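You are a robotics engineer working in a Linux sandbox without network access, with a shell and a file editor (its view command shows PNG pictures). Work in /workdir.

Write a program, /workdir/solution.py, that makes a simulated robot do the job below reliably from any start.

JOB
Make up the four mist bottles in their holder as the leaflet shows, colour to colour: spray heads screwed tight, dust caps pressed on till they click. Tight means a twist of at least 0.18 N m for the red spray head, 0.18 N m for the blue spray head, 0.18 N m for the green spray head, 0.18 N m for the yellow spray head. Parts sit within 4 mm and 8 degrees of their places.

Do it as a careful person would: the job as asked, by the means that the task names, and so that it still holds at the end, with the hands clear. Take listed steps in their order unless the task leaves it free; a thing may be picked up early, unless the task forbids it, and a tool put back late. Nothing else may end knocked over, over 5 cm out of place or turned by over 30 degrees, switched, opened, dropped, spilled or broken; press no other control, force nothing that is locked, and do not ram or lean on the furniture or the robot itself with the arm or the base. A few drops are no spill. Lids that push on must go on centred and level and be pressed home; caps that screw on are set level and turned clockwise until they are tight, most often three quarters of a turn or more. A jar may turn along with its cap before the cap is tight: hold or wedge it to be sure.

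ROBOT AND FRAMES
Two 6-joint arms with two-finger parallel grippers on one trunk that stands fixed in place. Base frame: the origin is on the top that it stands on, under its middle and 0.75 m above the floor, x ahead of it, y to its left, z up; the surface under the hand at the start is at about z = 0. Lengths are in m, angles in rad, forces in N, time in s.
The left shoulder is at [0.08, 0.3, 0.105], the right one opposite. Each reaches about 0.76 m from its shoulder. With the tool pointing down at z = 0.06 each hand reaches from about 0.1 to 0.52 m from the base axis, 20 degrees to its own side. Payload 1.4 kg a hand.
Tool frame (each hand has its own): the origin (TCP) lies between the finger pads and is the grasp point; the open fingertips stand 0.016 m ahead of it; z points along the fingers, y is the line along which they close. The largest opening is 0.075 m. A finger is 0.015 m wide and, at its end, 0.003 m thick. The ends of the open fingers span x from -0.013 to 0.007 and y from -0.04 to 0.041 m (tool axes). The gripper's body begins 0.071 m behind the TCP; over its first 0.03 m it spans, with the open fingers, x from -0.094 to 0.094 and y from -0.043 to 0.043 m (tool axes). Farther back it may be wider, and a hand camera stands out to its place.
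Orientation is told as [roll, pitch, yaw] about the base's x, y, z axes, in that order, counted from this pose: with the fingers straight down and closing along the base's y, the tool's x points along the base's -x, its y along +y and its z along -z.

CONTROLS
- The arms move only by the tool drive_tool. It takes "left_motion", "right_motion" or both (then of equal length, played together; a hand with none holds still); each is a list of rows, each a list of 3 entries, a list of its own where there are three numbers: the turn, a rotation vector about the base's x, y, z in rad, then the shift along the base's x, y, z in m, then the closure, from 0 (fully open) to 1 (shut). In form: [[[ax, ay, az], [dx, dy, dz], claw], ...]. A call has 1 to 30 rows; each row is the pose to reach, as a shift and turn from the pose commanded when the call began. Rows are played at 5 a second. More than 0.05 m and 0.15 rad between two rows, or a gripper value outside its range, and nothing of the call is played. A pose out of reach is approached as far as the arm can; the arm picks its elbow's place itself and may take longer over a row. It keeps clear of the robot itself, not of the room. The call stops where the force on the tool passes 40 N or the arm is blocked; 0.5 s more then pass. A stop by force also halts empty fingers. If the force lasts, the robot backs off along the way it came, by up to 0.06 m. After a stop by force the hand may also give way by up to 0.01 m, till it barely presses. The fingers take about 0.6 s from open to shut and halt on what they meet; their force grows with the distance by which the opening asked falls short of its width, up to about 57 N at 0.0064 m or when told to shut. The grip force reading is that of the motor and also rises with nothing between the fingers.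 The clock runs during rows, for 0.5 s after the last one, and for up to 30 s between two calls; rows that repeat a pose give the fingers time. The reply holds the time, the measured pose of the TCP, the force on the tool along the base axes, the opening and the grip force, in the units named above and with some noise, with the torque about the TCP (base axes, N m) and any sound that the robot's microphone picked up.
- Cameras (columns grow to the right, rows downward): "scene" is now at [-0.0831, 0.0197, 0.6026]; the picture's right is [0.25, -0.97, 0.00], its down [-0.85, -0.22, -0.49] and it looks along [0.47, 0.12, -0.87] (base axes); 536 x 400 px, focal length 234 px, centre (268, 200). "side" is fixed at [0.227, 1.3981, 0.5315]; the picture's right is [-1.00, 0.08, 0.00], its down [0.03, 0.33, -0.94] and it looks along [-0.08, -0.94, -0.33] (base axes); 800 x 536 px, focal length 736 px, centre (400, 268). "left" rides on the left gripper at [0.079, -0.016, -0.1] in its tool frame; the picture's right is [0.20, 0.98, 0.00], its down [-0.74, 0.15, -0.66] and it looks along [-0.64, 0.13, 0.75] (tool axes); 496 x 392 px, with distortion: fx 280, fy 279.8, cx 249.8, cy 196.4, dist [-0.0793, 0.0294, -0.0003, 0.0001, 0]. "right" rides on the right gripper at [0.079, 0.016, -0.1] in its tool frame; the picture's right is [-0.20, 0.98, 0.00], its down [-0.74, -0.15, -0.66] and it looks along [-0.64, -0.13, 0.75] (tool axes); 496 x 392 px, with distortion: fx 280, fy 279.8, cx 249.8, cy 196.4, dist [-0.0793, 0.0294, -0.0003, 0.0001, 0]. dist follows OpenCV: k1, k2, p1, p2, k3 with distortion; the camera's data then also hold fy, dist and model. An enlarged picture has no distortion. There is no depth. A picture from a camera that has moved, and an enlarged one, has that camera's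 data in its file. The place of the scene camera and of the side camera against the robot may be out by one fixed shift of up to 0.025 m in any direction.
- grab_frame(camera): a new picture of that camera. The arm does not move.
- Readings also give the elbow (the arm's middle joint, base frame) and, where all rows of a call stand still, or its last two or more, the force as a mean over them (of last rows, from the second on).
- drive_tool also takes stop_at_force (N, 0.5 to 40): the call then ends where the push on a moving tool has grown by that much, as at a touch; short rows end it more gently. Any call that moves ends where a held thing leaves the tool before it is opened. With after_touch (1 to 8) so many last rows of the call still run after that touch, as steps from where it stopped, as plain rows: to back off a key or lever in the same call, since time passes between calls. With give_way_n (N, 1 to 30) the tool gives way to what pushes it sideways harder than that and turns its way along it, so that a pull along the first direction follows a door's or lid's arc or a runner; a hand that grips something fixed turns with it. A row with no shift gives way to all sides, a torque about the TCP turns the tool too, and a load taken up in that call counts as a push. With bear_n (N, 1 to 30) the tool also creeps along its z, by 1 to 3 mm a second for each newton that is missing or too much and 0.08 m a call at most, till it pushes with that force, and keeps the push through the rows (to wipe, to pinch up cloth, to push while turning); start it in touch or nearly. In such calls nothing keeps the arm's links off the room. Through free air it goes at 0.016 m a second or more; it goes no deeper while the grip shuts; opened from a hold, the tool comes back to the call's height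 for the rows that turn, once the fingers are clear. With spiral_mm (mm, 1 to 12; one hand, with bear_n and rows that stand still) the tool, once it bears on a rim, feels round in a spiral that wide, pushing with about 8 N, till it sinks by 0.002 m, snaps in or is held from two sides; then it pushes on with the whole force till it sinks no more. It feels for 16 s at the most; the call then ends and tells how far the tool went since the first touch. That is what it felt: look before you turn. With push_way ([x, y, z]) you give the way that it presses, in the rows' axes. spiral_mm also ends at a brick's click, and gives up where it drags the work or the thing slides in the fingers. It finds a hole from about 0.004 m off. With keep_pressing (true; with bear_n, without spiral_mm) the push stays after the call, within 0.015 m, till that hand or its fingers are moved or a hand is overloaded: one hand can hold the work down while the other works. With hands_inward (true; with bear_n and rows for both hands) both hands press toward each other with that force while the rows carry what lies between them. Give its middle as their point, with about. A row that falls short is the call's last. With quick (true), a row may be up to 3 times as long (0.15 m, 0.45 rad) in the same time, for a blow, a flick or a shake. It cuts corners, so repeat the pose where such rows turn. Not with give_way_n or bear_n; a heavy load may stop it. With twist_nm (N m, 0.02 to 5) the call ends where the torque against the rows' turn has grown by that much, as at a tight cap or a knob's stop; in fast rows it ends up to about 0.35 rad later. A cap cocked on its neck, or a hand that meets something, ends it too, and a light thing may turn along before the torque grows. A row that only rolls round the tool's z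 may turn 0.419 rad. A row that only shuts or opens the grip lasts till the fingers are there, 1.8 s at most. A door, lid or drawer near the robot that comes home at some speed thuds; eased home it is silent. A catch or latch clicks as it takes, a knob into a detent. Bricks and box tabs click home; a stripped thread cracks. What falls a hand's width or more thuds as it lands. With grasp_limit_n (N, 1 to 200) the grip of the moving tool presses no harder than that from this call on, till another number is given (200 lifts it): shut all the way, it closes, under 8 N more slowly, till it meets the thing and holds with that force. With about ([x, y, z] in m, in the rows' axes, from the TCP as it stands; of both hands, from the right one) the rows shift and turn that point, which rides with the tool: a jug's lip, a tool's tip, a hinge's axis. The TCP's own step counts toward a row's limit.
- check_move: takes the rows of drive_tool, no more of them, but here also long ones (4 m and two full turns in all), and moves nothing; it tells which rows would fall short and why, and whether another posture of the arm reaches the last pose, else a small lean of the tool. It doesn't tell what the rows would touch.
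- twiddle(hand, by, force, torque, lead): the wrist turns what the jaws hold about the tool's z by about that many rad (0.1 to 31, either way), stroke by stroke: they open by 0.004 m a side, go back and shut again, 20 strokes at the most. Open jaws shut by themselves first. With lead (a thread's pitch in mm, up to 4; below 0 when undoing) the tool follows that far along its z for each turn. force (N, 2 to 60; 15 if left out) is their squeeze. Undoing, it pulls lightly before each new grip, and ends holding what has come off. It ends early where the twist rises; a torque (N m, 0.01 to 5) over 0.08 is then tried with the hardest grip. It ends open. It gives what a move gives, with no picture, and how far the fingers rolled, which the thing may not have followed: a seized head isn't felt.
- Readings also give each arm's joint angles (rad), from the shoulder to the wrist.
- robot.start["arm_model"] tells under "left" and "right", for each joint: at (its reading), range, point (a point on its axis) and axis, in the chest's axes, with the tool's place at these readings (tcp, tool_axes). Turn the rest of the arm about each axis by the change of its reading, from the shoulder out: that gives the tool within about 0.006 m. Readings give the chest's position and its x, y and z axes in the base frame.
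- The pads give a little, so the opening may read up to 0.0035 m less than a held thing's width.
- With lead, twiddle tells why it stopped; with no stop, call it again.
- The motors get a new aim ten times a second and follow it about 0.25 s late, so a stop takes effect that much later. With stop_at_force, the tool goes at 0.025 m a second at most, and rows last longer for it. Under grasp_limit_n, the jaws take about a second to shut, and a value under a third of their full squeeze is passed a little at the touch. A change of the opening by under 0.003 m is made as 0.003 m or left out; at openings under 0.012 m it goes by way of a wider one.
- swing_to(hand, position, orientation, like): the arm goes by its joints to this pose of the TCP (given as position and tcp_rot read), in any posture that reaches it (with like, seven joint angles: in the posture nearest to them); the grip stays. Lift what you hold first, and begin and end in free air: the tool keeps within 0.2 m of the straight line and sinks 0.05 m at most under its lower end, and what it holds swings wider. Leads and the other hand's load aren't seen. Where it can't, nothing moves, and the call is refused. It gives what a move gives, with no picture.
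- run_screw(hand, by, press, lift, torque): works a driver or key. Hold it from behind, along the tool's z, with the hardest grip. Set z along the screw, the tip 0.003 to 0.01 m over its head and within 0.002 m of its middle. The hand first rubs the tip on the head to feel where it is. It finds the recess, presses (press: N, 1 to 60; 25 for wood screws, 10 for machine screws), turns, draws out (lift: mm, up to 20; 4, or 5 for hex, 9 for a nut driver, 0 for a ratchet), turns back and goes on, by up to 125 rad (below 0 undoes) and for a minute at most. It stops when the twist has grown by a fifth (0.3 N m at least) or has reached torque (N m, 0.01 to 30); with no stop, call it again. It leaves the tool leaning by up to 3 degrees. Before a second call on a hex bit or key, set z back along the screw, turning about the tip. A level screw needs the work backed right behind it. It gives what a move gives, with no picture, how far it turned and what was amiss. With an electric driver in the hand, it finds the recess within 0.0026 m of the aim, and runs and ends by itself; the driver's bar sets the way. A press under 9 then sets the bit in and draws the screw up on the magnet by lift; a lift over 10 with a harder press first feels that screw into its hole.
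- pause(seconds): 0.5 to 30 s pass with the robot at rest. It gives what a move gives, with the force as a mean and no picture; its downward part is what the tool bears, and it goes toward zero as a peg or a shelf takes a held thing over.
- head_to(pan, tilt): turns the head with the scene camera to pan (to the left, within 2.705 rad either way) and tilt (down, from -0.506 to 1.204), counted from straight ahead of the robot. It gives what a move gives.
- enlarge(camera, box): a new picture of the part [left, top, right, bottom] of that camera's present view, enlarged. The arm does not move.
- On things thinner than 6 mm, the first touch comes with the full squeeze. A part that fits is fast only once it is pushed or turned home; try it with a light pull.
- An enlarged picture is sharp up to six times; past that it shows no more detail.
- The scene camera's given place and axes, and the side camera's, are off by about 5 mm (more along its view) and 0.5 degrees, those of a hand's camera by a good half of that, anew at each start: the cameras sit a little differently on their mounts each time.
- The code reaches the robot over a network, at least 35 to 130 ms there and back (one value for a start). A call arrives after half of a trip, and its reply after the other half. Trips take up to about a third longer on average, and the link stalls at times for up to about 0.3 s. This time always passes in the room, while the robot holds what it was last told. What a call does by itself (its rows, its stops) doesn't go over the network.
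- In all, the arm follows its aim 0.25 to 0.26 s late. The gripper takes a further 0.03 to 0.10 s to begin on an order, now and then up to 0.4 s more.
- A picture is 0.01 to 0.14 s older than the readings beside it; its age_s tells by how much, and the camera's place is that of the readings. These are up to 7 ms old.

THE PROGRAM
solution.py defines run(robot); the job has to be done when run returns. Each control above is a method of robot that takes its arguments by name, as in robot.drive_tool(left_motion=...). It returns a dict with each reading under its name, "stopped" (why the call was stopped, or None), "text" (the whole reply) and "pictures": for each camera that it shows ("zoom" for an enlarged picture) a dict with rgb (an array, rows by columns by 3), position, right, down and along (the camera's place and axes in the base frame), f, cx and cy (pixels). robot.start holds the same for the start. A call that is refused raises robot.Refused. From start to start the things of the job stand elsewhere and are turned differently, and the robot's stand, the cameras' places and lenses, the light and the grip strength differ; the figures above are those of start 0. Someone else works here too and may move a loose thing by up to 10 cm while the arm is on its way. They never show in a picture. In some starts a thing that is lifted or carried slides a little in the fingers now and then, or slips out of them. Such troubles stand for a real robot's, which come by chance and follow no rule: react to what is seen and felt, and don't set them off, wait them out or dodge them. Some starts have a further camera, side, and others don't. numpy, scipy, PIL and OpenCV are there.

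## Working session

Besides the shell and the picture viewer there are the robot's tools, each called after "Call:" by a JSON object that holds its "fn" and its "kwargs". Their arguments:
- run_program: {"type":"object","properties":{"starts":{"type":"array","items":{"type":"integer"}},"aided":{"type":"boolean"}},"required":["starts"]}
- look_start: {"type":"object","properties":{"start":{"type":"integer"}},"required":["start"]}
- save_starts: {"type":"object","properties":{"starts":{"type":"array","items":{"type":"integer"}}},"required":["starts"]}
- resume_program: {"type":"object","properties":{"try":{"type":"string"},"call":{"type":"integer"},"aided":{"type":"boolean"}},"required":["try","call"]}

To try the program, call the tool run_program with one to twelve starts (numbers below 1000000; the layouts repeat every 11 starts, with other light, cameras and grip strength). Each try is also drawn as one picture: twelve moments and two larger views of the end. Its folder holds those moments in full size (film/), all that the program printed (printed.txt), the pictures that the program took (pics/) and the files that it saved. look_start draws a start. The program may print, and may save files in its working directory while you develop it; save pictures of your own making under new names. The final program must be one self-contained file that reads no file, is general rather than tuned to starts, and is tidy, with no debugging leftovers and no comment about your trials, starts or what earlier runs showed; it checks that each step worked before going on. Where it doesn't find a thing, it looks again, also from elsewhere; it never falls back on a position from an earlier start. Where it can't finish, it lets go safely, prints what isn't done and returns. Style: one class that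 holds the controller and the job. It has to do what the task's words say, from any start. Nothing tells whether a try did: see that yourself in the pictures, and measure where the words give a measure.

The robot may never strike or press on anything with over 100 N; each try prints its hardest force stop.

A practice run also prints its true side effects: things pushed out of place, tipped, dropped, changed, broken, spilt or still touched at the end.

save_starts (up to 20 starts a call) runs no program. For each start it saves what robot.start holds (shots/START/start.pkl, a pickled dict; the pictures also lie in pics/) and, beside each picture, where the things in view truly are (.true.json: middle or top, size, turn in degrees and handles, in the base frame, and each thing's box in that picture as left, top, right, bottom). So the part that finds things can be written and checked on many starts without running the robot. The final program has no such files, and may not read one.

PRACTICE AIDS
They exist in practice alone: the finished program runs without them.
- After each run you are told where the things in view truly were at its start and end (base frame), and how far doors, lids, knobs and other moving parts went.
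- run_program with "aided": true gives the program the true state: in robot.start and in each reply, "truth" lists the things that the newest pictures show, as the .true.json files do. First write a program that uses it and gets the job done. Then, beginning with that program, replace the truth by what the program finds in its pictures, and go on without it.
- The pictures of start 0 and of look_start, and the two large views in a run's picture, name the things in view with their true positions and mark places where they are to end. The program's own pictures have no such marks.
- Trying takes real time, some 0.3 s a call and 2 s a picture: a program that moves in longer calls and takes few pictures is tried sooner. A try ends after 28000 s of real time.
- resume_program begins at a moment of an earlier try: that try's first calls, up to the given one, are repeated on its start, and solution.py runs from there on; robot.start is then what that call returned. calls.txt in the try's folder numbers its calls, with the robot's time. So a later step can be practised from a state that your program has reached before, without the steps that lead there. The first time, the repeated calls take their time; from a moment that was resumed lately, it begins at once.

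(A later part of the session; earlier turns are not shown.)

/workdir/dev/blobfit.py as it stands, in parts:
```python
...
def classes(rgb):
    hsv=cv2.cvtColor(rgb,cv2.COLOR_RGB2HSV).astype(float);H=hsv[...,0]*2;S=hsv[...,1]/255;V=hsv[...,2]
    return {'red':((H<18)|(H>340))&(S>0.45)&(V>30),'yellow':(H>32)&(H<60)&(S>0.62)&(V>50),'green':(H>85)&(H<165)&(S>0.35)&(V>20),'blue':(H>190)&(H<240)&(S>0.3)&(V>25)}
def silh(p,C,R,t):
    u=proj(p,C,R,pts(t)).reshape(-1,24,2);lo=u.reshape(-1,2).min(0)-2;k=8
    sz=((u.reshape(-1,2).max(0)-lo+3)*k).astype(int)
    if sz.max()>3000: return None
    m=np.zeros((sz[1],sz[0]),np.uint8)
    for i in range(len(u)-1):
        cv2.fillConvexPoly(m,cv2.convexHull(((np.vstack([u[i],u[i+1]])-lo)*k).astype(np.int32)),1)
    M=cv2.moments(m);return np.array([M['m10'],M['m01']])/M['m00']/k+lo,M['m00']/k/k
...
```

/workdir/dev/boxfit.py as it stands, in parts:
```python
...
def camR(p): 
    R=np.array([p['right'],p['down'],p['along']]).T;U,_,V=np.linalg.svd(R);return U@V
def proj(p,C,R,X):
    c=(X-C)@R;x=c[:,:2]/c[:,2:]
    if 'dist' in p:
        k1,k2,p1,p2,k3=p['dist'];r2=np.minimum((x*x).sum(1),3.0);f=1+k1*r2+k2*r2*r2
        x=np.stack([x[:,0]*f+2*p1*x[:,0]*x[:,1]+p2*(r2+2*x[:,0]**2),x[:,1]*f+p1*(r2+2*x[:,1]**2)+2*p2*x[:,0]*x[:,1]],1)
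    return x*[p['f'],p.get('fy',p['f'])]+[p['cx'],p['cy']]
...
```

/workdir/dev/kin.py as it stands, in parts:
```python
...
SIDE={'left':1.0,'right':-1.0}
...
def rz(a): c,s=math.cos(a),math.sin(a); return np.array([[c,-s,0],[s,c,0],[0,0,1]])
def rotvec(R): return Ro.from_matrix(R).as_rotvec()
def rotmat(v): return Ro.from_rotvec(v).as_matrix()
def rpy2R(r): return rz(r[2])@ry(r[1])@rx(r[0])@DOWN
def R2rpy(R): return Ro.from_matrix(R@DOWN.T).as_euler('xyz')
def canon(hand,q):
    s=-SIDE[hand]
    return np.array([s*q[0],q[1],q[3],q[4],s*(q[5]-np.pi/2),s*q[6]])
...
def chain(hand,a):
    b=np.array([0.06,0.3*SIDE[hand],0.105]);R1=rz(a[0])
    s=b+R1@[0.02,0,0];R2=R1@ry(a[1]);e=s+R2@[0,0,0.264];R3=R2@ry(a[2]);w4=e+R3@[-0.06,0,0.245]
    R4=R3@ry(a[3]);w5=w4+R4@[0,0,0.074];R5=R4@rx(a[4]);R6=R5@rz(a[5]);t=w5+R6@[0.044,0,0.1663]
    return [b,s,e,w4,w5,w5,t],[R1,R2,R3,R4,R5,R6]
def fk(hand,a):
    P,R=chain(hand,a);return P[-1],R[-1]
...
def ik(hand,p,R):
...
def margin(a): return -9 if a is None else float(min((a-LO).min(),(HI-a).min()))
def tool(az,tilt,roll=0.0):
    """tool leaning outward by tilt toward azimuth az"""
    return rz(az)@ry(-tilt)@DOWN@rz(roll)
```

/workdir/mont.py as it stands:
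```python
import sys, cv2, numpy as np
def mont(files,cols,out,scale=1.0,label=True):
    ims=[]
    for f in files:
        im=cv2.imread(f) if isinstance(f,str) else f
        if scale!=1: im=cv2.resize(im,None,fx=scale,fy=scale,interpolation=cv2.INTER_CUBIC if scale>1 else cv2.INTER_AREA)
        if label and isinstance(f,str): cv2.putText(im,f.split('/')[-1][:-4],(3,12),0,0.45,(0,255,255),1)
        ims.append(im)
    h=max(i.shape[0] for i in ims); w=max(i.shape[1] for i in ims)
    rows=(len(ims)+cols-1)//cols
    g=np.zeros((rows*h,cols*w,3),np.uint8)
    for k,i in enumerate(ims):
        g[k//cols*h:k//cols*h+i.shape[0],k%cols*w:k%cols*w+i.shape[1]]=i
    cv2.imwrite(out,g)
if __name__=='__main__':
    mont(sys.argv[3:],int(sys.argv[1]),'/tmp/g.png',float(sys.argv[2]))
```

```bash
cd /workdir/dev; cat > modelfit.py <<'E'
from blobfit import *
D=pickle.load(open('D.pkl','rb'))
AX=[np.array(v,float) for v in([0,0,1],[0,1,0],[0,1,0],[0,1,0],[1,0,0],[0,0,1])]
def grav(h,a):
    P,R=chain(h,a);ms=[(1.5,(P[1]+P[2])/2,1),(1.0,(P[2]+P[3])/2,2),(0.45,(P[3]+P[4])/2,3),(0.35,P[4],4),(0.7,P[4]+R[5]@[0.005,0,0.07],5)]
    return np.array([sum((R[j]@AX[j])@np.cross(c-P[j],[0,0,-9.81*m]) for m,c,k in ms if k>=j) for j in range(6)])
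def model(h,a,st,p,x,kind):
    P0,R0=np.array(st[h+'_position']),rpy2R(st[h+'_tcp_rot'])
    mp=R0.T@(p['position']-P0);mR=R0.T@camR(p)
    dq=x['off']+x['comp']*grav(h,a)+x['gain']*a+x['back']*np.tanh(grav(h,a)/0.1)+x['s']*np.sin(a)+x['c']*np.cos(a)
    P,R=fk(h,a+dq);Pn,Rn=fk(h,a);dR=R@Rn.T;P=P0+P-Pn;R=dR@R0
    b=np.array([0.06,0.3*SIDE[h],0]);B=rotmat(x['base'][3:]);P=b+B@(P-b)+x['base'][:3];R=B@R
    return P+R@(mp+x['cam'][:3]),R@rotmat(x['cam'][3:])@mR
SIG={'off':0.03,'comp':0.01,'gain':0.02,'back':0.01,'s':0.02,'c':0.02,'base':np.array([.005]*3+[.02]*3),'cam':np.array([.003]*3+[.005]*3)}
def fit(h,use,DD,verbose=True):
    def unpack(v):
        x={k:np.zeros(6) for k in SIG}
        for i,k in enumerate(use):x[k]=v[6*i:6*i+6]*SIG[k]
        return x
    def res(v):
        x=unpack(v);o=[v*0.3]
        for hh,a,st,p,X,U in DD:
            if hh==h:o.append((proj(p,*model(h,a,st,p,x,0),X)-U).ravel())
        return np.concatenate(o)
    s=least_squares(res,np.zeros(6*len(use)),loss='soft_l1');x=unpack(s.x)
    print(h,use,'rms px',np.sqrt((s.fun[len(s.x):]**2).mean()).round(2),len(s.fun)-len(s.x))
    if verbose:
        for k in use:print('   ',k,np.round(x[k]*1e3,1))
    return x
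if __name__=='__main__':
  for h in SIDE:
    for use in (['off','cam'],['off','cam','comp'],['off','cam','base'],['off','cam','gain'],['off','cam','s','c'],['off','cam','comp','base']):
        fit(h,use,D)
E
python3 modelfit.py
```

```text
left ['off', 'cam'] rms px 2.29 186
    off [-11.2 -16.6  11.6 -38.7  11.9 -55.1]
    cam [-1.3 -5.3  0.1 -7.  -5.3  1.5]
left ['off', 'cam', 'comp'] rms px 1.49 186
    off [-13.7 -30.7  14.7 -46.2  10.1 -49.8]
    cam [-1.4 -0.4 -7.1  3.6  4.4 -0.1]
    comp [ 0.   3.1  2.  -7.8 15.5  1.5]
left ['off', 'cam', 'base'] rms px 1.74 186
    off [-16.7  19.3  11.5 -70.6  14.3 -53. ]
    cam [ 0.6 -0.8  2.5 -1.  -4.   0.4]
    base [ -9.6  10.2   7.4   0.3 -13.4   7.7]
left ['off', 'cam', 'gain'] rms px 1.49 186
    off [-15.1 -16.1  15.9 -53.5  10.5 -51.5]
    cam [-2.  -1.2 -6.6  2.5  5.7 -0.2]
    gain [-1.5 35.8  6.3  3.2 -9.7 -0.2]
left ['off', 'cam', 's', 'c'] rms px 1.36 186
    off [-13.  -48.   10.7 -16.7  19.4 -52.3]
    cam [-1.2 -3.4 -5.6 -2.6  3.6  0.2]
    s [ -1.4  18.6  11.1 -27.  -14.4  -3. ]
    c [ -3.5  34.1  -3.  -15.3  -9.9   1.5]
left ['off', 'cam', 'comp', 'base'] rms px 1.45 186
    off [-13.  -16.7 -30.4 -31.3  10.2 -48.5]
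    cam [-0.8 -0.1 -5.3  4.   2.9 -0.2]
    comp [ -0.    2.4   6.1 -10.6  15.7   4.6]
    base [-3.2  0.4 -7.9 -9.1 -6.2  3.4]
right ['off', 'cam'] rms px 0.82 44
    off [ -7.7  19.7 -20.5  48.9  26.6   0.4]
    cam [ -0.5  -0.3  12.1   3.3 -10.5   0.1]
right ['off', 'cam', 'comp'] rms px 0.58 44
    off [ -5.1  22.7 -36.7  48.2  30.   -0.1]
    cam [-1.4 -0.9 12.3 -0.7 -8.6  0.2]
    comp [-0.  -0.4  2.4 11.7 -0.4  1.2]
right ['off', 'cam', 'base'] rms px 0.56 44
    off [ -2.3  15.5 -11.8  56.7  20.6   5.2]
    cam [-1.8 -2.2  4.1 -3.4 -6.1  0.7]
    base [  8.    4.6  -4.8  -8.  -12.7  -1. ]
right ['off', 'cam', 'gain'] rms px 0.54 44
    off [ 3.2 29.4 -1.7 76.3 27.9 -1.1]
    cam [-0.6 -0.8 10.9 -2.6 -9.5  0.2]
    gain [-12.  -23.8 -16.3 -19.4  -4.9   0.8]
right ['off', 'cam', 's', 'c'] rms px 0.52 44
    off [-6.3  0.6 -3.7 34.8 14.6 -2. ]
    cam [-0.8 -0.3 10.8 -0.9 -6.6  0. ]
    s [ -9.1 -24.8 -16.2   4.4 -10.    1.9]
    c [ 5.  23.9 18.9 26.4 12.2 -1.9]
right ['off', 'cam', 'comp', 'base'] rms px 0.46 44
    off [ -2.7 -13.2  -0.1  48.   20.3   3. ]
    cam [-1.6 -1.5  4.3 -3.9 -4.7  0.5]
    comp [0.  2.6 0.8 4.9 8.  1.6]
    base [  7.8   5.3  -1.  -16.7  -5.2  -2.9]
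```

```bash
cd /workdir/dev; cat ../shots/4/pics/000_side.json; echo; cat > refit.py <<'E'
from modelfit import *
V=pickle.load(open('../runs/005_start4/views.pkl','rb'))
use=['off','cam','comp'];X0={h:fit(h,use,D,False) for h in SIDE}
for it in range(2):
    D2=[]
    for h,st,p,truth in V:
        if h=='scene':continue
        a=canon(h,st[h+'_joint angles']);C,R=model(h,a,st,p,X0[h],0)
        cl=classes(p['rgb']);X=[];U=[]
        for t in truth:
            if t['name'].split()[-1] not in('head','cap') or ((np.array(t['centre'])-C)@R)[2]<0.05: continue
            s=silh(p,C,R,t)
            if s is None: continue
            n,l,stt,cen=cv2.connectedComponentsWithStats(cl[t['name'].split()[0]].astype(np.uint8))
            for i in range(1,n):
                if np.linalg.norm(cen[i]-s[0])<(12,5)[it] and 0.85<stt[i,4]/s[1]<1.25:
                    X.append(t['centre']);U.append(cen[i]+0.5-s[0]+proj(p,C,R,np.array([t['centre']]))[0])
        if X:D2.append((h,a,st,p,np.array(X),np.array(U)))
    X0={h:fit(h,use,D2,it==1) for h in SIDE}
for h in SIDE: fit(h,['off','cam','comp','back'],D2);fit(h,['off','cam','comp','s','c'],D2)
pickle.dump(X0,open('X4.pkl','wb'))
E
python3 refit.py
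```

```text
{"position": [-0.7464, 0.8337, 0.5086], "right": [-0.6743, -0.7384, 0.0], "down": [-0.1994, 0.1821, -0.9628], "along": [0.711, -0.6493, -0.2701], "f": 736.3, "cx": 400.0, "cy": 268.0, "age_s": 0.029}
left ['off', 'cam', 'comp'] rms px 1.49 186
right ['off', 'cam', 'comp'] rms px 0.58 44
left ['off', 'cam', 'comp'] rms px 1.21 138
right ['off', 'cam', 'comp'] rms px 1.08 64
left ['off', 'cam', 'comp'] rms px 0.81 134
    off [-13.5 -33.2  -9.3 -33.1   9.3 -47.1]
    cam [-2.  -0.4 -5.2  4.   5.1 -0.9]
    comp [-0.   2.7  5.  -8.7 23.7  8.4]
right ['off', 'cam', 'comp'] rms px 1.07 68
    off [ -5.3  19.1 -58.2  47.1  26.    5.2]
    cam [ -1.2   1.3  12.1   7.5 -10.3  -0.5]
    comp [ 0.  -0.7  7.3  5.7  2.5  2.8]
left ['off', 'cam', 'comp', 'back'] rms px 0.74 134
    off [-10.6 -33.5   3.9 -28.9  12.7 -45.8]
    cam [-1.7 -0.8 -5.3  2.9  4.7 -0.9]
    comp [ 0.   1.7  2.4 -6.4 21.3  1.5]
    back [-0.   5.9  0.4 -5.6  0.8 16.3]
left ['off', 'cam', 'comp', 's', 'c'] rms px 0.61 134
    off [-13.7 -46.6  -2.3  -5.9  12.8 -50.1]
    cam [-1.  -3.5 -5.8 -3.5  2.2  0.1]
    comp [ 0.   0.4  2.1 -6.2  6.8 -1.7]
    s [  2.6   5.   11.  -31.1  -2.9  -5.8]
    c [  3.5  29.5   2.4 -13.4  -2.1   3.2]
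right ['off', 'cam', 'comp', 'back'] rms px 1.0 68
    off [ -5.3  13.2 -39.9  42.8  26.1   4.1]
    cam [-1.7  1.1 11.5  7.4 -9.9 -0.2]
    comp [ 0.  -1.5  5.1  5.9  2.3  0. ]
    back [ 0.   8.2 -4.1  2.  -2.1 -0.1]
right ['off', 'cam', 'comp', 's', 'c'] rms px 0.77 68
    off [-35.6  21.2 -85.3  18.8  18.9   1.8]
    cam [ -0.4  -0.1   7.1   3.1 -13.    0.3]
    comp [  0.   -1.5   9.8   5.2 -19.6  -0.7]
    s [  2.6 -13.5  20.3  16.6 -11.3   5.6]
    c [39.6 13.7  9.2 -0.2  4.2  1.1]
```

```bash
cd /workdir/dev; python3 - <<'E'
import pickle,numpy as np
X=pickle.load(open('X4.pkl','rb'))
open('cal4.py','w').write('CAL='+repr({h:{k:np.round(X[h][k],5).tolist() for k in('off','comp','cam')} for h in X})+'\n')
E
cat > mv.py <<'E'
AX=[np.array(v,float) for v in([0,0,1],[0,1,0],[0,1,0],[0,1,0],[1,0,0],[0,0,1])]
def grav(h,a):
    P,R=chain(h,a);ms=[(1.5,(P[1]+P[2])/2,1),(1.0,(P[2]+P[3])/2,2),(0.45,(P[3]+P[4])/2,3),(0.35,P[4],4),(0.7,P[4]+R[5]@[0.005,0,0.07],5)]
    return np.array([sum((R[j]@AX[j])@np.cross(c-P[j],[0,0,-9.81*m]) for m,c,k in ms if k>=j) for j in range(6)])
class Mv:
    def __init__(s,robot):
        s.r=robot;s.st=dict(robot.start);s.grip={h:float(np.clip(1-s.st[h+'_finger_gap']/0.075,0,1)) for h in SIDE};s.out=[];s.f=open('log.txt','w')
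        s.cmd={h:s.rpose(h) for h in SIDE}
    def say(s,*a): print(*a,file=s.f);s.f.flush()
    def upd(s,r):
        s.st.update({k:v for k,v in r.items() if k!='pictures'});s.last=r;return r
    def rpose(s,h): return np.array(s.st[h+'_position']),rpy2R(s.st[h+'_tcp_rot'])
    def dq(s,h,a): return np.array(CAL[h]['off'])+np.array(CAL[h]['comp'])*grav(h,a)
    def rq(s,h): return canon(h,s.st[h+'_joint angles'])
    def q(s,h): a=s.rq(h);return a+s.dq(h,a)
    def pose(s,h): return fk(h,s.q(h))
    def toread(s,h,p,R):
        a=ik(h,np.array(p,float),R);b=a-s.dq(h,a-s.dq(h,a))
        if margin(b)<-0.0:s.say('LIMIT',h,np.round(b,2))
        return fk(h,b)
    def rows(s,h,poses):
        p0,R0=s.cmd[h];return [[rotvec(R@R0.T).tolist(),(p-p0).tolist(),s.grip[h]] for p,R in poses]
    def play(s,h,poses,hold=0,**kw):
        poses=[s.toread(h,*x) for x in poses];poses=poses+[poses[-1]]*hold
        for k in range(0,len(poses),30):
            ch=poses[k:k+30]
            r=s.upd(s.r.drive_tool(**{h+'_motion':s.rows(h,ch)},**kw));s.cmd[h]=ch[-1]
            if r['stopped'] or 'bear_n' in kw:
                s.say('STOP',r['stopped']);s.cmd[h]=s.rpose(h);break
        return r
    def line(s,h,p,R=None,step=0.025,rstep=0.1,hold=0,**kw):
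        p0,R0=s.pose(h);R=R0 if R is None else R;p=np.array(p,float)
        v=rotvec(R@R0.T);n=max(1,int(math.ceil(max(np.linalg.norm(p-p0)/step,np.linalg.norm(v)/rstep))))
        return s.play(h,[(p0+(p-p0)*k/n,rotmat(v*k/n)@R0) for k in range(1,n+1)],hold,**kw)
    def joint(s,h,a,hold=0):
        a0=s.q(h);n=1
        while True:
            ps=[fk(h,a0+(a-a0)*k/n) for k in range(n+1)]
            if all(np.linalg.norm(ps[k][0]-ps[k+1][0])<0.04 and np.linalg.norm(rotvec(ps[k][1]@ps[k+1][1].T))<0.12 for k in range(n)):break
            n+=1
        return s.play(h,ps[1:],hold)
    def goto(s,h,p,R):
        a=ik(h,np.array(p,float),R)
        assert margin(a)>-0.05,(p,a)
        return s.joint(h,a)
    def claw(s,h,gap,force=None,n=1):
        s.grip[h]=float(np.clip(1-gap/0.075,0,1));kw={} if force is None else {'grasp_limit_n':force}
        return s.upd(s.r.drive_tool(**{h+'_motion':[[[0,0,0],[0,0,0],s.grip[h]]]*n},**kw))
    def show(s,h,tag=''):
        p,R=s.pose(h);ex={k:v for k,v in s.last.items() if not k.startswith(('left_','right_','chest','head pan','time','text','truth','pictures','left joints','right joints')) and v is not None}
        s.say(f'[{s.r._n}]',tag,'t',s.st['time_s'],'p',np.round(p*1e3,1),'rpy',np.round(np.degrees(R2rpy(R)),1),'F',s.st[h+'_force'],'T',s.st[h+'_wrist_torque'],'gap',s.st[h+'_finger_gap'],s.st[h+'_finger_force'],ex)
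    def pic(s,cam,tag=''):
        r=s.r.grab_frame(camera=cam);s.out.append((cam,tag,dict(s.st,pictures=None),r['pictures'][cam],r.get('truth')));s.save();return r
    def save(s): pickle.dump(s.out,open('views.pkl','wb'))
    def zoom(s,cam,X,size,tag=''):
        if cam in SIDE:
            p,R=s.pose(cam);P=s.r.start['pictures'][cam];p0,R0=np.array(s.r.start[cam+'_position']),rpy2R(s.r.start[cam+'_tcp_rot'])
            C=p+R@R0.T@(P['position']-p0);M=R@R0.T@np.array([P['right'],P['down'],P['along']]).T
        else:
            P=s.r.start['pictures'][cam];C=P['position'];M=np.array([P['right'],P['down'],P['along']]).T
        c=(np.array(X)-C)@M;u=c[:2]/c[2]*P['f']+[P['cx'],P['cy']];w=max(size/c[2]*P['f']/2,34);H,W=P['rgb'].shape[:2]
        box=np.clip([u[0]-w*W/H,u[1]-w,u[0]+w*W/H,u[1]+w],0,[W,H,W,H])
        try:r=s.r.enlarge(camera=cam,box=[int(b) for b in box])
        except s.r.Refused as e: s.say('refused',e);return
        s.out.append((cam,tag,dict(s.st,pictures=None),r['pictures']['zoom'],r.get('truth')));s.save();return r
    def truth(s,name,r=None):
        return [t for t in (r or s.r.grab_frame(camera='scene'))['truth'] if t['name']==name]
def frame(z,y):
    z=np.array(z,float);z/=np.linalg.norm(z);y=np.array(y,float);y-=z*(y@z);y/=np.linalg.norm(y);return np.array([np.cross(y,z),y,z]).T
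np.set_printoptions(precision=4,suppress=True,linewidth=170)
E
cat > e3.py <<'E'
def run(robot):
    m=Mv(robot);h='left'
    for g in SIDE:
        m.line(g,m.pose(g)[0]+[-0.02,0,0.06],tool(0,0.35));m.goto(g,[0.3,0.36*SIDE[g],0.3],tool(0.3*SIDE[g],0.8))
    for gap in (0.075,0.04,0.02,0.0):
        m.claw(h,gap);m.claw('right',gap);m.pic(h,f'gap{gap}');m.pic('right',f'gap{gap}');m.show(h,gap)
        m.zoom(h,m.pose(h)[0],0.09,f'gapz{gap}')
    m.claw(h,0.075);m.claw('right',0.075)
    C=robot.start['pictures']['scene']['position']
    p=np.array([0.36,0.0,0.27]);rng=np.random.default_rng(0)
    for ax in (0,1):
        best=None
        for sg in (1,-1):
          for th in np.linspace(0,6.28,72):
            v=(p-C)/np.linalg.norm(p-C)*sg;z=np.cross(v,[0,0,1.0]);z/=np.linalg.norm(z);z=rotmat(v*th)@z
            R=frame(z,v if ax==1 else np.cross(z,v));pp=p+R[:,2]*0.06;mg=margin(ik(h,pp,R))
            if best is None or mg>best[0]:best=(mg,pp,R)
        m.say(best);m.goto(h,best[1],best[2])
        m.zoom('scene',p,0.24,f'grip{ax}');m.zoom('side',p,0.3,f'grip{ax}')
        m.zoom('scene',best[1]-best[2][:,2]*0.03,0.1,f'grip{ax}')
    m.goto(h,[0.3,0.36,0.3],tool(0.3,0.8))
    for t in robot.start['truth']:
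        if t['name'] in('red spray head','yellow spray head','green spray head','red dust cap','blue dust cap'):m.zoom('scene',t['centre'],0.05,t['name'])
        if t['name'] in('yellow mist bottle','red mist bottle'):m.zoom('side',t['centre'],0.15,t['name']);m.zoom('scene',t['centre'],0.15,t['name'])
    m.zoom('scene',[0.274,0.053,0.03],0.25,'holder');m.zoom('scene',[0.357,-0.3,0.08],0.2,'rack')
    m.goto(h,[0.2,0.22,0.24],tool(-0.6,0.6));m.pic(h)
    # horizontal looks at a bottle and at the rack
    m.goto('right',[0.28,-0.3,0.22],tool(0,0.5));m.pic('right');m.zoom('right',[0.357,-0.3,0.12],0.06,'rack');m.zoom('right',[0.357,-0.3,0.08],0.16,'rack')
    m.goto('right',[0.32,-0.3,0.17],tool(0,0.6));m.pic('right');m.zoom('right',[0.357,-0.28,0.125],0.04,'rack')
E
cat kin.py cal4.py mv.py e3.py > ../solution.py
```

```text
(no output)
```

Call:
{"fn": "run_program", "kwargs": {"starts": [4], "aided": true}}

```text
start 4: the program ran to its end; ended at 37 s after 55 calls; force stops 0; side effects: none; picture: runs/006_start4/film.png
truly, at the start (base frame, m): bottle holder middle [0.274, 0.053, 0.02], turned -89.0 degrees; red mist bottle middle [0.236, 0.256, 0.068], turned 88.0 degrees; dip tube middle [0.359, -0.231, 0.077], turned -92.0 degrees; blue mist bottle middle [0.406, 0.037, 0.068], turned 10.0 degrees; dip tube middle [0.357, -0.279, 0.077], turned -92.0 degrees; green mist bottle middle [0.188, 0.425, 0.068], turned -2.0 degrees; dip tube middle [0.356, -0.327, 0.077], turned -92.0 degrees; yellow mist bottle middle [0.138, 0.102, 0.068], turned 103.0 degrees; dip tube middle [0.355, -0.375, 0.077], turned -92.0 degrees; red spray head middle [0.367, -0.142, 0.013], turned -163.0 degrees; red dust cap middle [0.246, -0.158, 0.012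], turned -141.0 degrees; blue spray head middle [0.461, -0.207, 0.013], turned -106.0 degrees; blue dust cap middle [0.044, -0.141, 0.012], turned 169.0 degrees; green spray head middle [0.144, 0.029, 0.013], turned -70.0 degrees; green dust cap middle [0.166, -0.341, 0.012], turned 113.0 degrees; yellow spray head middle [0.412, -0.055, 0.013], turned -74.0 degrees
truly, at the end (base frame, m): bottle holder middle [0.274, 0.053, 0.02], turned -89.0 degrees; red mist bottle middle [0.236, 0.256, 0.068], turned 88.0 degrees; dip tube middle [0.359, -0.231, 0.077], turned -92.0 degrees; blue mist bottle middle [0.406, 0.037, 0.068], turned 10.0 degrees; dip tube middle [0.357, -0.279, 0.077], turned -92.0 degrees; green mist bottle middle [0.188, 0.425, 0.068], turned -2.0 degrees; dip tube middle [0.356, -0.327, 0.077], turned -92.0 degrees; yellow mist bottle middle [0.138, 0.102, 0.068], turned 103.0 degrees; dip tube middle [0.355, -0.375, 0.077], turned -92.0 degrees; red spray head middle [0.367, -0.142, 0.013], turned -163.0 degrees; red dust cap middle [0.246, -0.158, 0.012], turned -141.0 degrees; blue spray head middle [0.461, -0.207, 0.013], turned -106.0 degrees; blue dust cap middle [0.044, -0.141, 0.012], turned 169.0 degrees; green spray head middle [0.144, 0.029, 0.013], turned -70.0 degrees; green dust cap middle [0.166, -0.341, 0.012], turned 113.0 degrees; yellow spray head middle [0.412, -0.055, 0.013], turned -74.0 degrees
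```

```bash
cd /workdir; d=$(ls -d runs/* | tail -1); cat $d/log.txt; python3 mont.py 7 0.5 $(ls $d/pics/*.png | tail -n +5)
```

```text
[9] 0.075 t 7.8 p [301.9 360.9 298.5] rpy [ -0.3 -46.   17.6] F [-0.3, 0.3, -0.8] T [0.0, -0.02, 0.01] gap 0.0749 0.0 {}
[14] 0.04 t 10.0 p [301.5 360.6 298.3] rpy [ -0.2 -46.   17.4] F [-0.3, 0.1, -0.2] T [0.01, -0.02, 0.0] gap 0.0401 0.0 {}
[19] 0.02 t 12.2 p [301.5 360.6 298.3] rpy [ -0.2 -46.   17.4] F [0.5, -0.4, 0.6] T [-0.01, 0.0, -0.02] gap 0.0199 0.0 {}
[24] 0.0 t 14.9 p [301.5 360.6 298.3] rpy [ -0.2 -46.   17.4] F [-0.4, 0.9, 1.1] T [-0.03, 0.01, -0.02] gap 0.0 45.9 {}
(0.663494298803118, array([ 0.3654, -0.0591,  0.2786]), array([[ 0.7988,  0.5949,  0.0901],
       [-0.0143,  0.1685, -0.9856],
       [-0.6015,  0.786 ,  0.1431]]))
(0.6057859485751427, array([ 0.3654, -0.0591,  0.2786]), array([[-0.5949,  0.7988,  0.0901],
       [-0.1685, -0.0143, -0.9856],
       [-0.786 , -0.6015,  0.1431]]))
```

View /tmp/g.png

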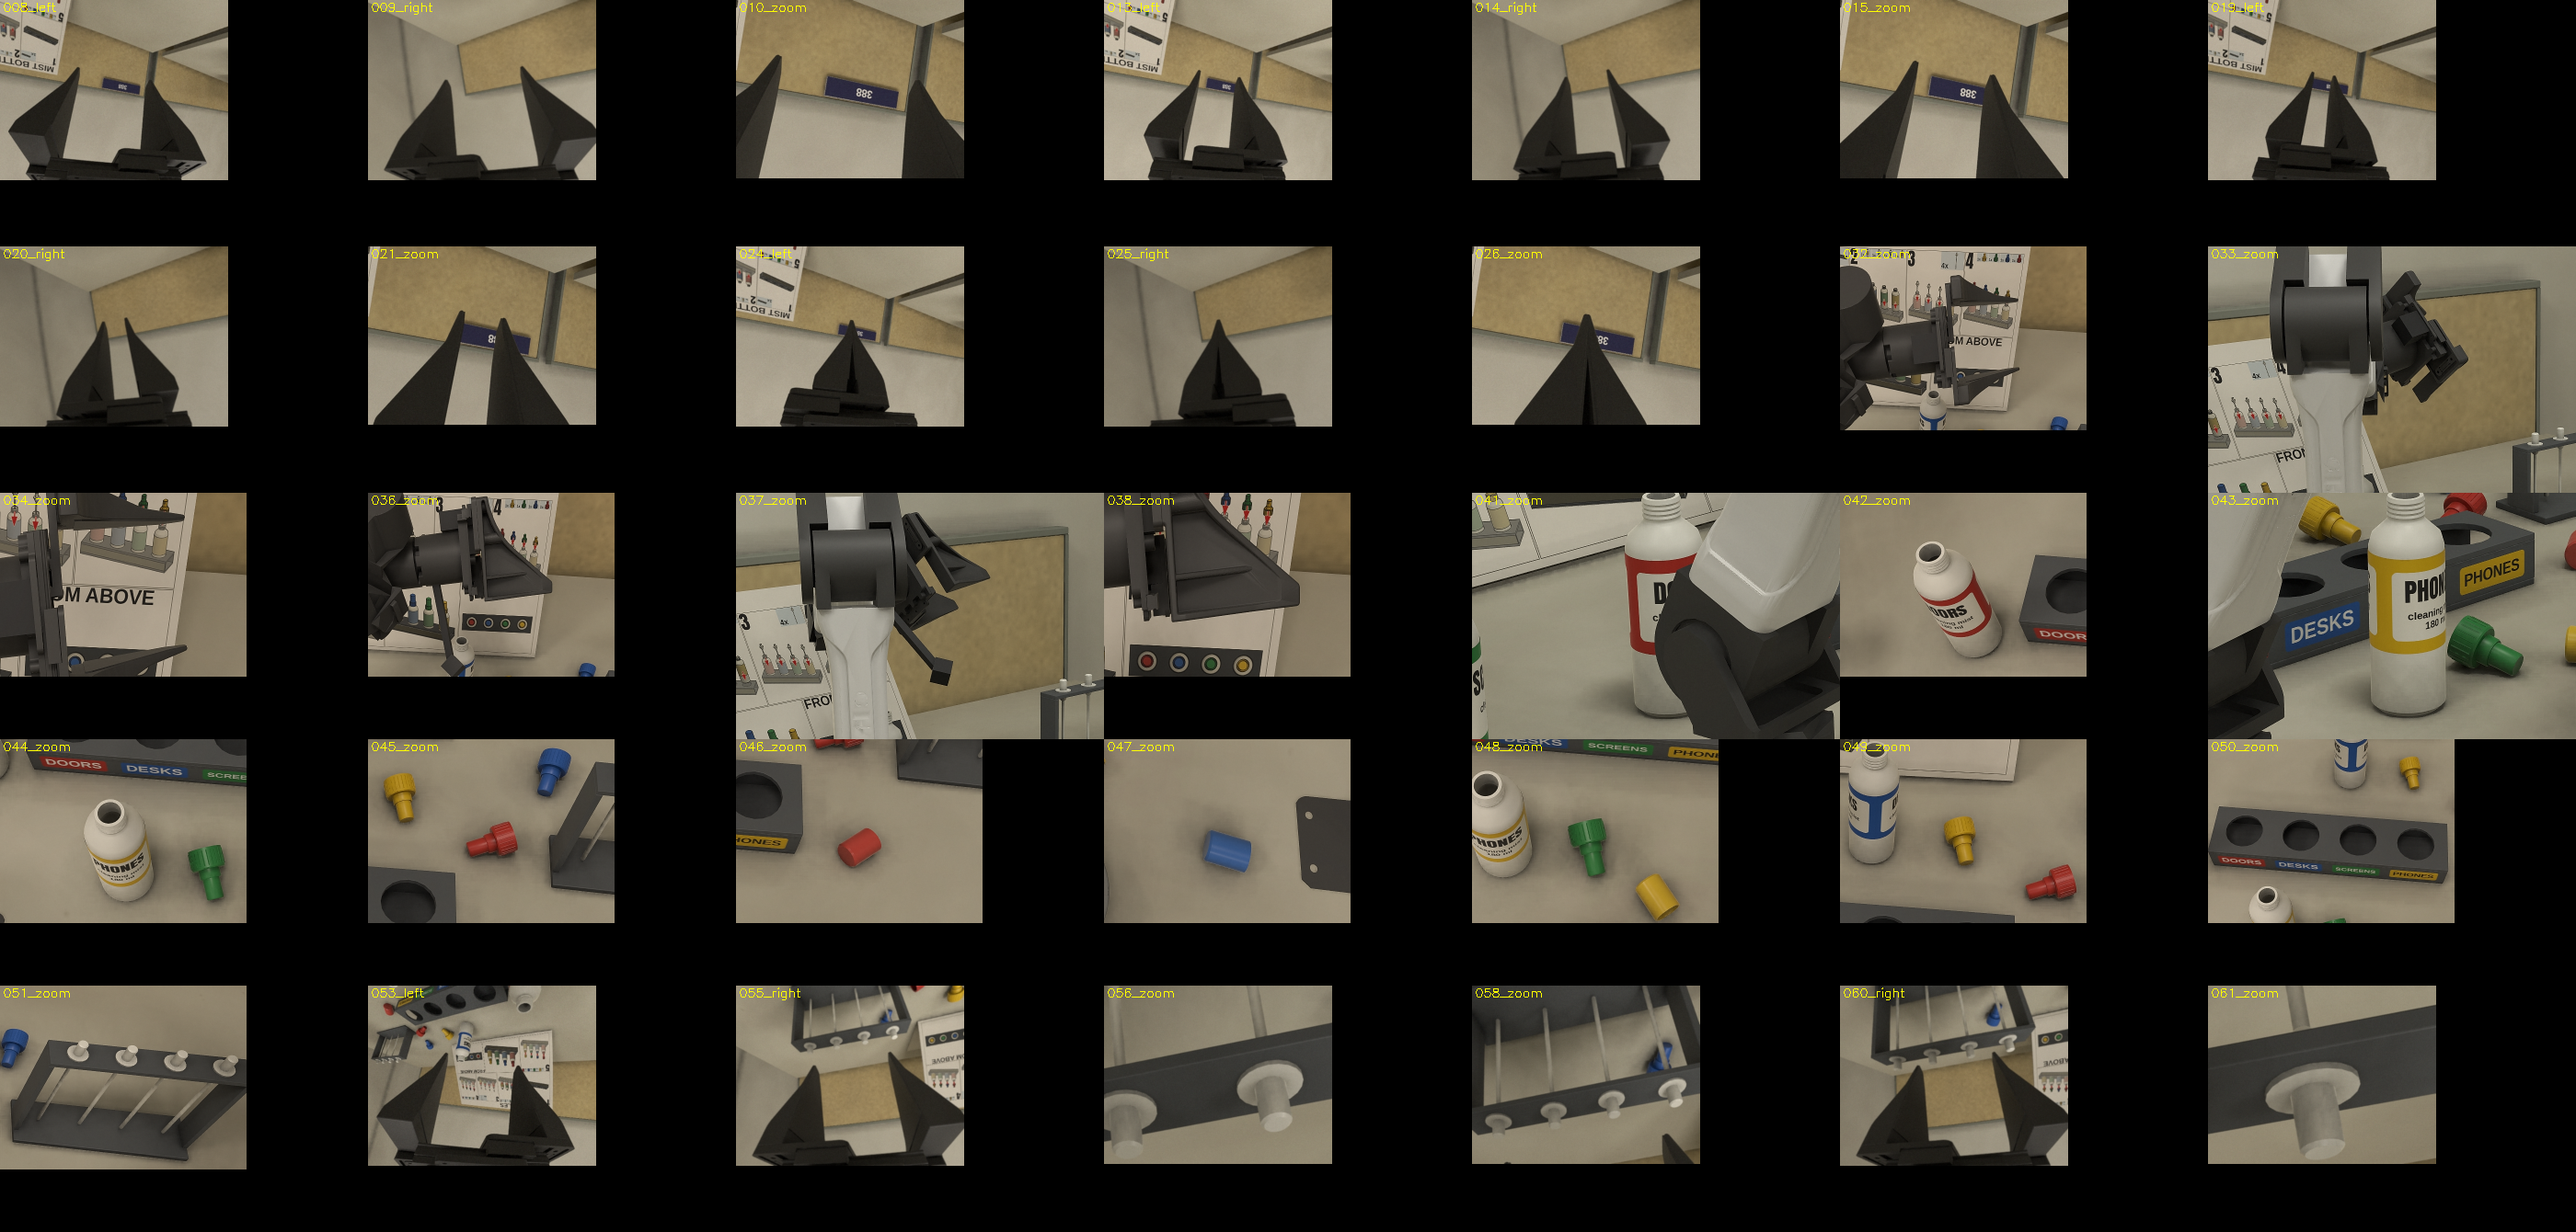

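```bash
cd /workdir/dev; cat > grid.py <<'E'
from boxfit import *
exec(open('cal4.py').read());exec(open('mv.py').read())
V=pickle.load(open('../runs/006_start4/views.pkl','rb'))
ims=[]
for cam,tag,st,p,tr in V:
    if cam=='scene' and tag.startswith('grip') and p['f']<900:
        a=canon('left',st['left_joint angles']);a=a+np.array(CAL['left']['off'])+np.array(CAL['left']['comp'])*grav('left',a);P,R=fk('left',a)
        im=cv2.resize(p['rgb'][...,::-1],None,fx=1.7,fy=1.7,interpolation=cv2.INTER_CUBIC);im=(255*(im/255.)**0.6).astype(np.uint8)
        C=p['position'];M=camR(p)
        def L(a,b,col,t=None):
            u=(proj(p,C,M,P+np.array([a,b])@R.T)*1.7).astype(int);cv2.line(im,tuple(u[0]),tuple(u[1]),col,1)
            if t:cv2.putText(im,t,tuple(u[1]),0,0.4,(255,0,0),1)
        k=1 if tag=='grip0' else 0
        base=np.array([-0.044,0,0]) if k==1 else np.zeros(3)
        for z in range(-180,41,20):
            A=base.copy();B=base.copy();A[2]=B[2]=z/1e3;A[k]=-0.1;B[k]=0.12;L(A,B,(0,255,255) if z else (0,0,255),str(z))
        for w in range(-100,121,20):
            A=base.copy();B=base.copy();A[k]=B[k]=w/1e3;A[2]=-0.18;B[2]=0.04;L(A,B,(0,255,255) if w else (0,0,255),str(w))
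        ims.append(im)
cv2.imwrite('/tmp/g.png',np.hstack(ims))
E
python3 grid.py
```

```text
(no output)
```

View /tmp/g.png

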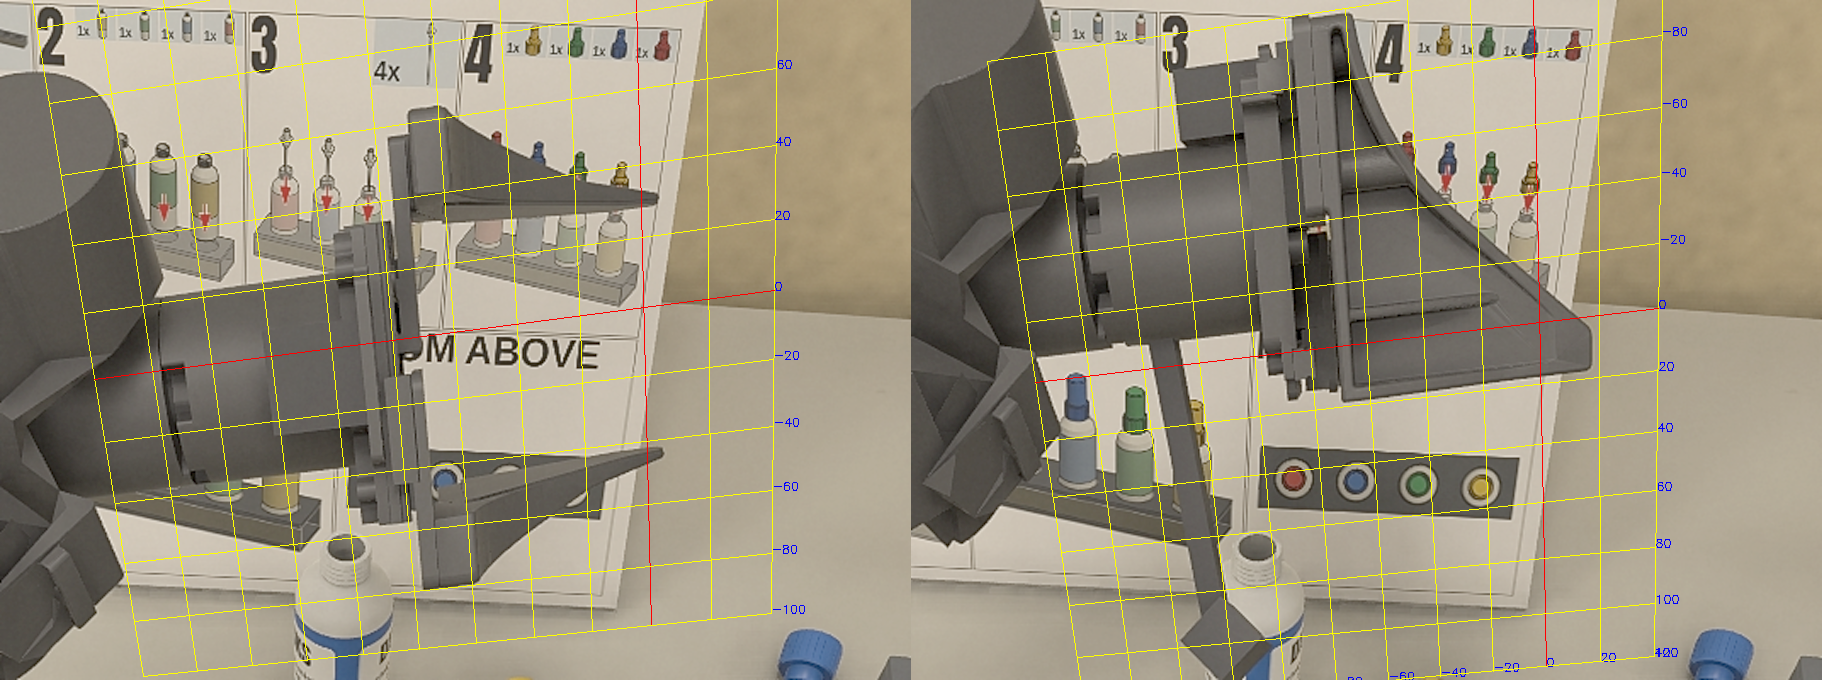

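```bash
cd /workdir/dev; cat > e4.py <<'E'
Z=np.array([0,0,1.0]);G=np.array([0,0,0.008])
def az(h,p): return math.atan2(p[1]-0.3*SIDE[h],p[0]-0.06)
def home(m,g): m.goto(g,[0.3,0.36*SIDE[g],0.3],tool(0.3*SIDE[g],0.8))
def tr(m,*names):
    T=m.r.grab_frame(camera='scene')['truth']
    for t in T:
        if any(n in t['name'] for n in names): m.say('    ',t['name'],t['centre'],t['yaw'],t['tilt'],{k:v for k,v in t.items() if k not in('name','centre','size','yaw','tilt','foot_top_z')})
    return T
HOLE=np.array([0.274,0.053,0])+rz(np.radians(-89))@[-0.117,0,0]
def bottle(m):
    h='left';b=np.array([0.236,0.256,0.088]);R=tool(az(h,b),0.5);p=b-R@G
    m.goto(h,p-R[:,2]*0.08,R);m.line(h,p,R,hold=1);m.pic(h,'bottle open');m.claw(h,0,20);m.show(h,'grip');m.pic(h,'bottle grip')
    m.line(h,p+Z*0.06,R);tr(m,'red mist');R=tool(az(h,HOLE),0.5);p=HOLE+Z*0.088-R@G
    m.line(h,p+Z*0.055,R,hold=1);m.show(h,'over');m.say(p*1e3);tr(m,'red mist');m.pic(h,'bottle over')
    m.line(h,p-Z*0.005,R,stop_at_force=5);m.show(h,'down');tr(m,'red mist','holder');m.claw(h,0.06);m.line(h,p-R[:,2]*0.09,R);tr(m,'red mist','holder');home(m,h)
def tube(m):
    h='right';b=np.array([0.359,-0.231,0.140]);R=tool(az(h,b),0.95);p=b-R@G
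    m.claw(h,0.03);m.goto(h,p-R[:,2]*0.06,R);m.line(h,p,R,hold=1);m.pic(h,'tube open');m.claw(h,0,15);m.show(h,'grip');m.pic(h,'tube grip');m.zoom('scene',b,0.05,'tube grip')
    m.line(h,p+Z*0.14,R,step=0.012);m.show(h,'lift');tr(m,'tube');m.pic(h,'tube lift');m.zoom('scene',b+Z*0.08,0.16,'tube lift')
    R=tool(az(h,HOLE),0.95);p=HOLE+Z*0.152-R@G
    m.goto(h,p+Z*0.135,R);m.line(h,p+Z*0.125,R,hold=1);tr(m,'tube');m.pic(h,'tube over');m.zoom('scene',HOLE+Z*0.18,0.16,'tube over');m.zoom('side',HOLE+Z*0.2,0.16,'tube over')
    m.line(h,p+Z*0.02,R,step=0.012);m.pic(h,'tube in');m.line(h,p-Z*0.005,R,stop_at_force=4);m.show(h,'down');tr(m,'tube');m.claw(h,0.03);m.line(h,p-R[:,2]*0.06,R);tr(m,'tube','red mist');m.pic(h,'tube done')
    m.zoom(h,HOLE+Z*0.135,0.05,'neck');m.line(h,p-R[:,2]*0.06+Z*0.08,R)
def run(robot):
    m=Mv(robot)
    for g in SIDE: m.line(g,m.pose(g)[0]+[-0.02,0,0.06],tool(0,0.35));home(m,g)
    bottle(m);tube(m);home(m,'right');m.show('right','end')
E
cat kin.py cal4.py mv.py e4.py > ../solution.py
```

```text
(no output)
```

Call:
{"fn": "run_program", "kwargs": {"starts": [4], "aided": true}}

```text
start 4: the program crashed; ended at 23 s after 18 calls; force stops 0; side effects: none; picture: runs/007_start4/film.png
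truly, at the start (base frame, m): bottle holder middle [0.274, 0.053, 0.02], turned -89.0 degrees; red mist bottle middle [0.236, 0.256, 0.068], turned 88.0 degrees; dip tube middle [0.359, -0.231, 0.077], turned -92.0 degrees; blue mist bottle middle [0.406, 0.037, 0.068], turned 10.0 degrees; dip tube middle [0.357, -0.279, 0.077], turned -92.0 degrees; green mist bottle middle [0.188, 0.425, 0.068], turned -2.0 degrees; dip tube middle [0.356, -0.327, 0.077], turned -92.0 degrees; yellow mist bottle middle [0.138, 0.102, 0.068], turned 103.0 degrees; dip tube middle [0.355, -0.375, 0.077], turned -92.0 degrees; red spray head middle [0.367, -0.142, 0.013], turned -163.0 degrees; red dust cap middle [0.246, -0.158, 0.012], turned -141.0 degrees; blue spray head middle [0.461, -0.207, 0.013], turned -106.0 degrees; blue dust cap middle [0.044, -0.141, 0.012], turned 169.0 degrees; green spray head middle [0.144, 0.029, 0.013], turned -70.0 degrees; green dust cap middle [0.166, -0.341, 0.012], turned 113.0 degrees; yellow spray head middle [0.412, -0.055, 0.013], turned -74.0 degrees
truly, at the end (base frame, m): bottle holder middle [0.274, 0.053, 0.02], turned -89.0 degrees; red mist bottle middle [0.238, 0.256, 0.068], turned 88.0 degrees; dip tube middle [0.359, -0.231, 0.077], turned -92.0 degrees; blue mist bottle middle [0.406, 0.037, 0.068], turned 10.0 degrees; dip tube middle [0.357, -0.279, 0.077], turned -92.0 degrees; green mist bottle middle [0.188, 0.425, 0.068], turned -2.0 degrees; dip tube middle [0.356, -0.327, 0.077], turned -92.0 degrees; yellow mist bottle middle [0.138, 0.102, 0.068], turned 103.0 degrees; dip tube middle [0.355, -0.375, 0.077], turned -92.0 degrees; red spray head middle [0.367, -0.142, 0.013], turned -163.0 degrees; red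 dust cap middle [0.246, -0.158, 0.012], turned -141.0 degrees; blue spray head middle [0.461, -0.207, 0.013], turned -106.0 degrees; blue dust cap middle [0.044, -0.141, 0.012], turned 169.0 degrees; green spray head middle [0.144, 0.029, 0.013], turned -70.0 degrees; green dust cap middle [0.166, -0.341, 0.012], turned 113.0 degrees; yellow spray head middle [0.412, -0.055, 0.013], turned -74.0 degrees
Traceback (most recent call last):
  File "solution.py", line 137, in run
    bottle(m);tube(m);home(m,'right');m.show('right','end')
    ~~~~~~^^^
  File "solution.py", line 125, in bottle
    m.line(h,p-Z*0.005,R,stop_at_force=5);m.show(h,'down');tr(m,'red mist','holder');m.claw(h,0.06);m.line(h,p-R[:,2]*0.09,R);tr(m,'red mist','holder');home(m,h)
                                                                                                    ~~~~~~^^^^^^^^^^^^^^^^^^^
  File "solution.py", line 74, in line
    return s.play(h,[(p0+(p-p0)*k/n,rotmat(v*k/n)@R0) for k in range(1,n+1)],hold,**kw)
           ~~~~~~^^^^^^^^^^^^^^^^^^^^^^^^^^^^^^^^^^^^^^^^^^^^^^^^^^^^^^^^^^^^^^^^^^^^^^
  File "solution.py", line 67, in play
    r=s.upd(s.r.drive_tool(**{h+'_motion':s.rows(h,ch)},**kw));s.cmd[h]=ch[-1]
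            ~~~~~~~~~~~~~~^^^^^^^^^^^^^^^^^^^^^^^^^^^^^^^^^^^
Refused: row 1 steps farther than a row can; nothing moved
```

```bash
cd /workdir; d=$(ls -d runs/* | tail -1); cat $d/log.txt | grep -v -e '0.3[25]7, -0.279' -e '-0.327' -e '-0.375'; python3 mont.py 5 0.6 $(ls $d/pics/*.png | tail -n +5 | grep -v scene)
```

```text
[9] grip t 14.4 p [215.7 260.8 124. ] rpy [  0.  -28.6 -14.2] F [-1.0, 0.5, 0.8] T [-0.02, 0.01, -0.02] gap 0.0 0.0 {}
     red mist bottle [0.238, 0.256, 0.068] 88.0 0 {}
[13] over t 17.4 p [253.2 177.6 180.2] rpy [ -0.1 -28.6 -31. ] F [0.3, -1.1, 2.1] T [0.05, 0.06, 0.04] gap 0.0 0.1 {}
[268.6887 171.9876  95.0207]
     red mist bottle [0.238, 0.256, 0.068] 88.0 0 {}
[16] down t 21.5 p [252.5 175.7 121.4] rpy [ -0.1 -28.5 -31.4] F [0.5, -0.9, 1.5] T [0.01, 0.03, 0.03] gap 0.0 0.1 {}
     bottle holder [0.274, 0.053, 0.02] -89.0 0 {}
     red mist bottle [0.238, 0.256, 0.068] 88.0 0 {}
```

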